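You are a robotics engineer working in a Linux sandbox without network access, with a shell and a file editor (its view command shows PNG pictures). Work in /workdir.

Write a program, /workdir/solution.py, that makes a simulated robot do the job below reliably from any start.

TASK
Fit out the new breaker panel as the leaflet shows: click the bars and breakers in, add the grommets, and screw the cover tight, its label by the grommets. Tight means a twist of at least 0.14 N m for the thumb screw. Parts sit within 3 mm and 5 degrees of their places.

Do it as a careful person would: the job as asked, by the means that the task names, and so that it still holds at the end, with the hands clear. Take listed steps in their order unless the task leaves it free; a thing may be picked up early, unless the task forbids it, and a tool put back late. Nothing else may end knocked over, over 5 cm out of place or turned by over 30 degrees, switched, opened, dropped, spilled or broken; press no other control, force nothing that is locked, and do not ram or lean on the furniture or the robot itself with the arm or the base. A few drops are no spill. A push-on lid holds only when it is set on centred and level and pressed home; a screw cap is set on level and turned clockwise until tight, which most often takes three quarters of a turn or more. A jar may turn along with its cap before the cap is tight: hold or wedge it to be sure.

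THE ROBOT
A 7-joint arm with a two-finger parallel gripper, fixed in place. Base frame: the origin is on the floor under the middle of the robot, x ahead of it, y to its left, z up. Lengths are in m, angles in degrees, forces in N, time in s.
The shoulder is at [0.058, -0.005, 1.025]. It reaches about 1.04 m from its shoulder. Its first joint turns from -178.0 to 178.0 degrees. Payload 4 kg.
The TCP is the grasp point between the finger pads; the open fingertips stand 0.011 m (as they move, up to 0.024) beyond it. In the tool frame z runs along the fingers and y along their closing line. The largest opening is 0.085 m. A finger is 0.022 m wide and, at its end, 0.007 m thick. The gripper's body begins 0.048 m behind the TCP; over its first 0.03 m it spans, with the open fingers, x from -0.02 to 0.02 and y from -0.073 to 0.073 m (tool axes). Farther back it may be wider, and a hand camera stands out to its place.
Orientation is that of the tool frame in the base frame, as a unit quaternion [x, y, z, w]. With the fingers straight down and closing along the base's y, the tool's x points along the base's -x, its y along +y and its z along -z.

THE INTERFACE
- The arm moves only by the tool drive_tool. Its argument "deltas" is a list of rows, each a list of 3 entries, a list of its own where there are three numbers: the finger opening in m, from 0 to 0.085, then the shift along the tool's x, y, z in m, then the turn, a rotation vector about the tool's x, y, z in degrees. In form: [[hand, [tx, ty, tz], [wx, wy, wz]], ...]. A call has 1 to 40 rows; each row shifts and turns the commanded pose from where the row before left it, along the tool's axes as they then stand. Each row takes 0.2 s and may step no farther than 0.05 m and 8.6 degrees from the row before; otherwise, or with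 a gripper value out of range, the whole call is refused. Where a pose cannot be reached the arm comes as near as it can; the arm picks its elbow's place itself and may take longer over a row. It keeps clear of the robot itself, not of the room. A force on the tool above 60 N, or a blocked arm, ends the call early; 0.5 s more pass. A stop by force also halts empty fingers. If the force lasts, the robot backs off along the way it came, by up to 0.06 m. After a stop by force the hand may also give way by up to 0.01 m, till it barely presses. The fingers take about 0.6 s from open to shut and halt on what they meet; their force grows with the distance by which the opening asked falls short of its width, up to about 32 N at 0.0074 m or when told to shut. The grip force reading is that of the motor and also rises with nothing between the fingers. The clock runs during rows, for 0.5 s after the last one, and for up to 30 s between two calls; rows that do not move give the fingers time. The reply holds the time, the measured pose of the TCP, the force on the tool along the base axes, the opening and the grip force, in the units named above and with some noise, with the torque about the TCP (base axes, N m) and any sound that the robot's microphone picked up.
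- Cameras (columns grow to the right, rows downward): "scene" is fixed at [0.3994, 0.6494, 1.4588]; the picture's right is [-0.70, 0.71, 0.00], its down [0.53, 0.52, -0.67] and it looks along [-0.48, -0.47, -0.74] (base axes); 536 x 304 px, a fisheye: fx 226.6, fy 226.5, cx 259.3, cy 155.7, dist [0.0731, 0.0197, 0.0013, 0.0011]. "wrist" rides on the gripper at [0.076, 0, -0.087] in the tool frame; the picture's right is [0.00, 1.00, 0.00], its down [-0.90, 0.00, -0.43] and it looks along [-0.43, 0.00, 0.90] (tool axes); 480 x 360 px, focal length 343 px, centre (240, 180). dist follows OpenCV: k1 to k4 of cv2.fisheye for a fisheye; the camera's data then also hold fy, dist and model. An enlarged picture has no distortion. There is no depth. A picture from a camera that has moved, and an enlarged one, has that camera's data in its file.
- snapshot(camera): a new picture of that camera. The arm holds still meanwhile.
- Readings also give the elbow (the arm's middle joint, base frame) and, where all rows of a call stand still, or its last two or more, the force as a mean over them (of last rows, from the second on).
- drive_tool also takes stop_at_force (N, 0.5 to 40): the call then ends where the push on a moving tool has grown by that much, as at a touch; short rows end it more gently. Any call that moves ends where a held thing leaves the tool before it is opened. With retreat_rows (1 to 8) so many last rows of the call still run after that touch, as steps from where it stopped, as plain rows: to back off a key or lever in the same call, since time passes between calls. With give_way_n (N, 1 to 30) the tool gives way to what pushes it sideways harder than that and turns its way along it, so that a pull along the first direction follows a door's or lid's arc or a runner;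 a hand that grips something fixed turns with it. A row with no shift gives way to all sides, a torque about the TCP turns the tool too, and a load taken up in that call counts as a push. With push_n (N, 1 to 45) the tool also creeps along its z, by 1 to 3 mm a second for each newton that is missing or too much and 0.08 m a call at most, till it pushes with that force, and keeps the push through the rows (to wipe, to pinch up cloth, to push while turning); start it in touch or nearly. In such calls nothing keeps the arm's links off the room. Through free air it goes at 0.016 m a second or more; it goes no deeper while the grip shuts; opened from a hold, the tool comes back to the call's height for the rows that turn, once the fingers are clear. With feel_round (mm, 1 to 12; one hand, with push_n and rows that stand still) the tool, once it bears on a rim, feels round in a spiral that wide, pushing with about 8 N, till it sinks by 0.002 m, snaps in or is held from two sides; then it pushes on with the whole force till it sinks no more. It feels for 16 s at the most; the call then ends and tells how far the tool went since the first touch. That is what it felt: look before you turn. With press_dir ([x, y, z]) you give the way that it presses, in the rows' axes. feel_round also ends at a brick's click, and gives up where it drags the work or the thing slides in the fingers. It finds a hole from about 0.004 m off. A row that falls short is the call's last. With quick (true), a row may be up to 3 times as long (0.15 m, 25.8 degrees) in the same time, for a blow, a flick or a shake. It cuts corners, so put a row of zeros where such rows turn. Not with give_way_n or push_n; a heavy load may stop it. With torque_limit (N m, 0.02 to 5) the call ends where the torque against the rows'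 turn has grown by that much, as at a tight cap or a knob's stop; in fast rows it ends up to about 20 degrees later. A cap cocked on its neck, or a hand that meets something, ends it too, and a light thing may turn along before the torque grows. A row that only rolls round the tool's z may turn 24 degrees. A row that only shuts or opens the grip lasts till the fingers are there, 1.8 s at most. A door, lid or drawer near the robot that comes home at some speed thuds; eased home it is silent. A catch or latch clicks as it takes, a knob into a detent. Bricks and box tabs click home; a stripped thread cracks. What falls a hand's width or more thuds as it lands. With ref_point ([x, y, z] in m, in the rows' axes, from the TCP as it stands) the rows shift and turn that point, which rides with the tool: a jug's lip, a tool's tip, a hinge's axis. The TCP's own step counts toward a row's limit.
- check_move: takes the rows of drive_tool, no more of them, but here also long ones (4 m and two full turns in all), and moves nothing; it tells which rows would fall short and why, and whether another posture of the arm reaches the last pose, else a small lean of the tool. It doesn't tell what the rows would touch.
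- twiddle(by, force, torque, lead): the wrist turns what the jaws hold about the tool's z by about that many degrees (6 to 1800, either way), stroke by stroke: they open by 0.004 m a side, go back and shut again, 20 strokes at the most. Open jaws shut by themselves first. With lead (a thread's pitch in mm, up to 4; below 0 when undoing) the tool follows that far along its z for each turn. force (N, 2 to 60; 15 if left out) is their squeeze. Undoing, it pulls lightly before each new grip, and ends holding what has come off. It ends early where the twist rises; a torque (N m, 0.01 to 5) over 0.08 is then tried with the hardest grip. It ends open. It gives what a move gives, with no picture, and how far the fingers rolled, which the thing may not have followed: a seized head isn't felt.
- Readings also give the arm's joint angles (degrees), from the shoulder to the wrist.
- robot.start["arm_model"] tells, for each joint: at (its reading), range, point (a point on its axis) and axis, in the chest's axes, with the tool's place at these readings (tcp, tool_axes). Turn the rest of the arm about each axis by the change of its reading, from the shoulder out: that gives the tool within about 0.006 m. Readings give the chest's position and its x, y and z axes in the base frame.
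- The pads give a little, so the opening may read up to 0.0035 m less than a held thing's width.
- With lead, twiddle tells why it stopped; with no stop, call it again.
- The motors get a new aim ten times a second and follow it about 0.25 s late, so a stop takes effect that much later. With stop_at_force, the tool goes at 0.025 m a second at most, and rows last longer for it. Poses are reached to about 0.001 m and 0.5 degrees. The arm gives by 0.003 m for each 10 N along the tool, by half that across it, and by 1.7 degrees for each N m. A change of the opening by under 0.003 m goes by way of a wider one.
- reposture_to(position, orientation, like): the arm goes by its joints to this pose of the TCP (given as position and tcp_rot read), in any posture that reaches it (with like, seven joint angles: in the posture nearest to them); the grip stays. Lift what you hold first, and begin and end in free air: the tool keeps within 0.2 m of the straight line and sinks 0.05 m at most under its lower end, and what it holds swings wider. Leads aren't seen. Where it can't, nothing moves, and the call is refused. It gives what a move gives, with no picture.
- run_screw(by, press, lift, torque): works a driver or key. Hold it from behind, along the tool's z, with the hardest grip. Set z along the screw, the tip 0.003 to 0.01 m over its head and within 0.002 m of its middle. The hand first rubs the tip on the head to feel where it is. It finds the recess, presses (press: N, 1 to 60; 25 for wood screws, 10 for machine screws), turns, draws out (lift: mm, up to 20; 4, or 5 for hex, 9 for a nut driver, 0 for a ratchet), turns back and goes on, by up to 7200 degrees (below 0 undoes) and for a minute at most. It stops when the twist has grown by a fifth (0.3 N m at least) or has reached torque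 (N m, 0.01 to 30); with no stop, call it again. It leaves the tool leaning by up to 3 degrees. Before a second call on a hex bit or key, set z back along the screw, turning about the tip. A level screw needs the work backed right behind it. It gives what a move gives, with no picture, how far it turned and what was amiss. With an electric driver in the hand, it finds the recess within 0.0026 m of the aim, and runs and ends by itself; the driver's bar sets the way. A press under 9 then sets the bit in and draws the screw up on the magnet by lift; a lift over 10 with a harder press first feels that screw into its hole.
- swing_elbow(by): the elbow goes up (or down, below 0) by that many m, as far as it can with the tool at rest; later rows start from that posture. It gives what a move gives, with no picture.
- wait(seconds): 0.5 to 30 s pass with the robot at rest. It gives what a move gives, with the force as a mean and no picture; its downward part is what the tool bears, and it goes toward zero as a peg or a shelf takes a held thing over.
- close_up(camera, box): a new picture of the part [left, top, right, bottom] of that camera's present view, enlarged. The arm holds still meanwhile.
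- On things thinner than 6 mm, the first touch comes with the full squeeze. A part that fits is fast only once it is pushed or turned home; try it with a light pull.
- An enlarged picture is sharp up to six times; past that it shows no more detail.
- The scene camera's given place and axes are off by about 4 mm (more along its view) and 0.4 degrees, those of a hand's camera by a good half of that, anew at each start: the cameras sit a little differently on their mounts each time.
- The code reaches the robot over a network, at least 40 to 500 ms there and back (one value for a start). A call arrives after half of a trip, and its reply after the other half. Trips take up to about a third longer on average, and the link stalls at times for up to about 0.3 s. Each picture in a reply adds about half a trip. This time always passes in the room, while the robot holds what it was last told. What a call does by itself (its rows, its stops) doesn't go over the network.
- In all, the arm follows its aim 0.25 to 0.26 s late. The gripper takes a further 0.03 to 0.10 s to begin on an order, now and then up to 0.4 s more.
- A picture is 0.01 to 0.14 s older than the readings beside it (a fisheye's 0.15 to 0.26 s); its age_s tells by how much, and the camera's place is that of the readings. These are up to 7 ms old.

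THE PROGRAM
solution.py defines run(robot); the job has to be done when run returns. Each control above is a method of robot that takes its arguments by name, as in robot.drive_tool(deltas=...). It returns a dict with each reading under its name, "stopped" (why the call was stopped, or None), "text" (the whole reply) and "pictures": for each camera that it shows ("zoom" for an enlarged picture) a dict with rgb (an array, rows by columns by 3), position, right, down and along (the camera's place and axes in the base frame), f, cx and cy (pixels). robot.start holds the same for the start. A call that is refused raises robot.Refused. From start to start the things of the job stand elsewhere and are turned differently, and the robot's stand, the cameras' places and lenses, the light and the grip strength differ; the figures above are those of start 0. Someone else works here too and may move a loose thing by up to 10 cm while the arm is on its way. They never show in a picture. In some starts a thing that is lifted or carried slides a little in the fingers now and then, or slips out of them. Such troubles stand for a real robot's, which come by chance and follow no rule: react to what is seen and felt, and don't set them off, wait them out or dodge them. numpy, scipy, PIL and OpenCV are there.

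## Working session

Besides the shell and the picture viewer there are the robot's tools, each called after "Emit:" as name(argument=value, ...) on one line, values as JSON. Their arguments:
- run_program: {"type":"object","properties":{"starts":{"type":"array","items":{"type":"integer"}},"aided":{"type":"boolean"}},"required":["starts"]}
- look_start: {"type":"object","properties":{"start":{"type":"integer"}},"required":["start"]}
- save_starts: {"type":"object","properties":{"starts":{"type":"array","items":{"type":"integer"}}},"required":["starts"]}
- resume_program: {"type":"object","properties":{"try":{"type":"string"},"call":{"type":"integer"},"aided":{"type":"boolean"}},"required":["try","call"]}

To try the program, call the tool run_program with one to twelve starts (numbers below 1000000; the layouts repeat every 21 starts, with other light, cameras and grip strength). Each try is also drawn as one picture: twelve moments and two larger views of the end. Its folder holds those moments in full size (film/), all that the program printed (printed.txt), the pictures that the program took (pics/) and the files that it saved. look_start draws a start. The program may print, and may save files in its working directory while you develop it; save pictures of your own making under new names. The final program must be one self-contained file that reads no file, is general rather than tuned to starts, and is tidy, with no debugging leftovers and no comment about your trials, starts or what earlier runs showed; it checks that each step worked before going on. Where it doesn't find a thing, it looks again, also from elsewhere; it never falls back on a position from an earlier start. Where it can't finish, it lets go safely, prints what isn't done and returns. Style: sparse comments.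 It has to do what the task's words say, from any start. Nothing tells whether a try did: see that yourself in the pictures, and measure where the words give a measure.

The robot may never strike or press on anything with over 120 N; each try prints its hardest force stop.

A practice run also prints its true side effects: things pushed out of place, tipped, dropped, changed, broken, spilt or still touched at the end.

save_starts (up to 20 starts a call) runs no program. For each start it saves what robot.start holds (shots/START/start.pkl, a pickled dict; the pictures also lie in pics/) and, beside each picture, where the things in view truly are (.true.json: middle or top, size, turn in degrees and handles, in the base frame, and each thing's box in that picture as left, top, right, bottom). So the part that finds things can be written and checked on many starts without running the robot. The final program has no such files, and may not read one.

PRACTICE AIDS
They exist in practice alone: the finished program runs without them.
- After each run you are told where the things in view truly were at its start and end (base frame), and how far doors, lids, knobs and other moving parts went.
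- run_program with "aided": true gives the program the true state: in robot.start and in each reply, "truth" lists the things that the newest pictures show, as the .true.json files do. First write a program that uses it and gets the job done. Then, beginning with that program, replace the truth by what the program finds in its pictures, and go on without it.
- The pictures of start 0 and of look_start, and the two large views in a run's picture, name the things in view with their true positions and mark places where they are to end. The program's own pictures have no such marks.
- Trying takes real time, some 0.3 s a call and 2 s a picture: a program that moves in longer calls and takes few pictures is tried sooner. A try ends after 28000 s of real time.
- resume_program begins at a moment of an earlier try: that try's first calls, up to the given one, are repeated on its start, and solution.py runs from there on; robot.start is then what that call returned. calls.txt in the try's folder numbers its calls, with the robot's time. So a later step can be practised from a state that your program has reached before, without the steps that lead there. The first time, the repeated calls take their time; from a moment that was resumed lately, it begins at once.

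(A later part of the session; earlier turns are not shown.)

```bash
cd /workdir; for n in runs/043_*; do echo $n slips $(grep -c "slipped" $n/printed.txt) pops $(grep -c "catch" $n/printed.txt) other $(grep "Trying again" $n/printed.txt | grep -vc slipped); done; cmp solution.py runs/043_start263/solution.py && echo same; sed -n 1,30p solution.py; cat src/d_arm.py
```

```text
runs/043_start255 slips 0 pops 0 other 1
runs/043_start256 slips 0 pops 0 other 0
runs/043_start257 slips 6 pops 0 other 7
runs/043_start258 slips 0 pops 1 other 0
runs/043_start260 slips 6 pops 0 other 0
runs/043_start261 slips 0 pops 0 other 2
runs/043_start262 slips 0 pops 0 other 0
runs/043_start263 slips 2 pops 2 other 0
runs/043_start264 slips 8 pops 0 other 1
runs/043_start267 slips 0 pops 0 other 0
runs/043_start268 slips 0 pops 0 other 0
runs/043_start269 slips 0 pops 0 other 0
same
"""Fits out the bar breaker panel: bars, breakers, grommets, cover, thumb screws."""
import contextlib
import functools
import itertools

import cv2
import numpy as np
from scipy.ndimage import maximum_filter1d
from scipy.spatial.transform import Rotation

MM = 0.001
EYE = np.eye(3)
UP = EYE[2]


# ---------------------------------------------------------------- geometry

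def unit(v):
    v = np.asarray(v, float)
    return v / (np.linalg.norm(v, axis=-1, keepdims=True) + 1e-12)


def turn(vector):
    flat = np.array(vector, float).reshape(-1, 3)
    return (Rotation.from_rotvec(flat, degrees=True).as_matrix() if len(flat) else flat).reshape(np.shape(vector) + (3,))


def about(axis, degrees):
    return turn(np.multiply.outer(degrees, EYE[axis]))

# ---------------------------------------------------------------- arm

DOWN = np.diag([-1.0, 1.0, -1.0])
STILL = [0.0, 0.0, 0.0]


class Arm:
    """Turns poses into rows and keeps track of the commanded pose."""

    def __init__(self, robot):
        self.robot, start = robot, robot.start
        self.mount, self.bias, self.tone, self.popped = Pose(), EYE, TABLE_TONE, False
        self.read(start)
        self.aim, self.opening = self.pose, 0.085
        points = np.array(start['arm_model']['point']) + start['chest position']
        self.shoulder = np.r_[points[0, :2], points[1, 2]]
        self.upper, self.fore = np.linalg.norm(points[3] - points[1]), np.linalg.norm(points[5] - points[3])
        self.wrist = np.linalg.norm(points[5] - start['position']) - 0.002
        self.lens = self.pose.inverse() * camera_pose(start['pictures']['wrist'])
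        self.gain = max(1.0, 120 / max(np.percentile(start['pictures']['wrist']['rgb'].mean(2), 75), 10))

    @property
    def pose(self):
        return Pose(self.reading.p, self.bias @ self.reading.R)

    def read(self, reply):
        self.reading = Pose(reply['position'], Rotation.from_quat(reply['tcp_rot']).as_matrix())
        self.width, self.joints = reply['gripper_width'], np.array(reply['joint angles'])
        self.force = np.array(reply.get('mean force', reply['wrist_force']))
        self.stopped, self.heard = reply['stopped'] or '', str(reply.get('heard', ''))
        self.popped |= 'pop' in self.heard

    def posture(self, poses):
        """Joint angles with the elbow up, and the shoulder's distance from the wrist."""
        x, z = poses.R[..., 0], poses.R[..., 2]
        w = poses.p - z * self.wrist - self.shoulder
        span, a, b = np.linalg.norm(w, axis=-1), self.upper, self.fore
        bend = np.degrees(np.arccos(np.clip((span ** 2 - a * a - b * b) / (2 * a * b), -1, 1)))
        lift = between(w, UP) - np.degrees(np.arccos(np.clip((a * a + span ** 2 - b * b) / (2 * a * span), -1, 1)))
        pan = np.degrees(np.arctan2(w[..., 1], w[..., 0]))
        frame = about(2, pan) @ about(1, lift + bend)
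        v = np.einsum('...i,...ij->...j', z, frame)
        twist, pitch = np.degrees(np.arctan2(v[..., 1], v[..., 0])), between(v, UP)
        v = np.einsum('...i,...ij->...j', -x, frame @ about(2, twist) @ about(1, pitch))
        roll = -np.degrees(np.arctan2(v[..., 1], v[..., 0]))
        return np.stack([pan, lift, 0 * pan, bend, -twist, pitch, roll], -1), span

    def strain(self, poses):
        """0 for an easy pose, over 1 for one out of reach."""
        q, span = self.posture(poses)
        full = self.upper + self.fore
        terms = [(span - full + 0.036) / 0.03, (q[..., 3] - 122) / 16, (q[..., 5] - 100) / 13, (28 - q[..., 5]) / 18,
                 (np.abs(q[..., 4]) - 85) / 35, (np.abs(q[..., 6]) - 135) / 27, (2 - q[..., 1]) / 25]
        return np.maximum(np.max(terms, 0), 0)

    def drawn_in(self, poses, span):
        """The poses, moved level toward the shoulder where the wrist would be farther from it than the span."""
        w = poses.p - poses.R[..., 2] * self.wrist - self.shoulder
        span = np.maximum(span, self.upper + self.fore - 0.008)
        excess = np.maximum(np.hypot(w[:, 0], w[:, 1]) - np.sqrt(np.maximum(span ** 2 - w[:, 2] ** 2, 0)), 0)
        return poses.moved(-unit(w * [1, 1, 0]) * excess[:, None])

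    def line(self, start, end, count):
        """Poses from start to end, rolling the way that the last joint allows."""
        lean = swing(start.R[:, 2], end.R[:, 2])
        rest = (turn(lean) @ start.R).T @ end.R
        roll = np.degrees(np.arctan2(rest[1, 0], rest[0, 0]))
        t = np.linspace(0, 1, 13)

        def at(t, roll):
            return Pose(start.p + np.outer(t, end.p - start.p), turn(np.outer(t, lean)) @ start.R @ about(2, t * roll))

        last = np.unwrap(self.posture(at(t, roll))[0][:, 6], period=360)
        if abs(last[-1]) > 180 and abs(roll) > 20:
            roll -= 360 * np.sign(roll)
        return self.drawn_in(at(np.linspace(0, 1, count + 1), roll), self.posture(Pose.stack([start, end]))[1].max())

    def route(self, stops, start=None, step=0.045, angle=8.2):
        """The poses that the rows lead through, the start first."""
        poses = [Pose.stack([start or self.aim])]
        for end in stops:
            begin = poses[-1][-1]
            rough = self.line(begin, end, 12)
            turned = angle_of(transposed(rough.R[:-1]) @ rough.R[1:]).max() * 12
            count = int(max(12 * np.linalg.norm(np.diff(rough.p, axis=0), axis=1).max() / step, turned / angle)) + 1
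            poses.append(self.line(begin, end, count)[1:])
        return Pose.join(poses)

    def follow(self, route, settle=0, **options):
        """Drives along a route that begins at the commanded pose; True if nothing stopped it."""
        steps, heard = route[:-1].inverse() * route[1:], ''
        rows = [[self.opening, shift.tolist(), twist.tolist()] for shift, twist in zip(steps.p, turn_vector(steps.R))]
        rows += [[self.opening, STILL, STILL]] * settle
        for first in range(0, len(rows), 40):
            self.read(self.robot.drive_tool(deltas=rows[first:first + 40], **options))
            heard = self.heard = heard + self.heard
            if self.stopped:
                self.aim = self.pose
                return False
        self.aim = route[-1]
        if np.linalg.norm(self.force) < 7 and not options:
            off = self.pose.p - self.aim.p
            if np.linalg.norm(off) > 0.006 or angle_of(self.pose.R @ self.aim.R.T) > 3:
                self.aim, self.stopped = self.pose, 'fell short'
                return False
            self.aim = Pose(self.aim.p + 0.25 * off, turn(0.25 * turn_vector(self.pose.R @ self.aim.R.T)) @ self.aim.R)
        return True

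    def move(self, *stops, step=0.045, angle=8.2, settle=0, **options):
        return self.follow(self.route(stops, step=step, angle=angle), settle, **options)

    def home_in(self, target, within=0.0004, tries=5):
        """Corrects the tool's pose by its readings, in free air."""
        for _ in range(tries):
            off, twist = target.p - self.pose.p, turn_vector(target.R @ self.pose.R.T)
            if np.linalg.norm(off * [1, 1, 0.5]) < within and np.linalg.norm(twist) < 900 * within:
                break
            self.aim = self.pose
            if not self.move(Pose(self.pose.p + 0.7 * off, turn(0.7 * twist) @ self.pose.R), step=0.01, settle=1):
                return False
        self.aim = self.pose
        return True

    def hold_still(self, rows=2):
        self.read(self.robot.drive_tool(deltas=[[self.opening, STILL, STILL]] * rows))

    def feel_down(self, force, width):
        """Presses straight down and feels round for a way in."""
        self.read(self.robot.drive_tool(deltas=[[self.opening, STILL, STILL]] * 3, push_n=force, feel_round=width,
                                        press_dir=(self.pose.R.T @ -UP).tolist()))
        self.aim = self.pose

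    def grip(self, opening):
        self.opening = float(np.clip(opening, 0, 0.085))
        self.hold_still(1)

    def reposture(self, pose):
        like = self.posture(pose)[0]
        try:
            self.read(self.robot.reposture_to(position=pose.p.tolist(), like=like.tolist(),
                                              orientation=Rotation.from_matrix(pose.R).as_quat().tolist()))
        except self.robot.Refused:
            return False
        self.aim = self.pose if self.stopped else pose
        return not self.stopped

    def picture(self):
        reply = self.robot.snapshot(camera='wrist')
        self.popped |= 'pop' in str(reply.get('heard', ''))
        return View(reply['pictures']['wrist'], self)

    def viewpoint(self, target, distance, heading, lean=0, roll=0):
        """The tool's pose for a camera that looks at the target, leaning from plumb toward heading."""
        tool = about(2, heading + 180) @ DOWN
        level = turn(swing((tool @ self.lens.R)[:, 2], -UP)) @ tool
        R = turn(about(2, heading)[:, 1] * -lean) @ about(2, roll) @ level
        return Pose(target - (R @ self.lens.R)[:, 2] * distance - R @ self.lens.p, R)
```

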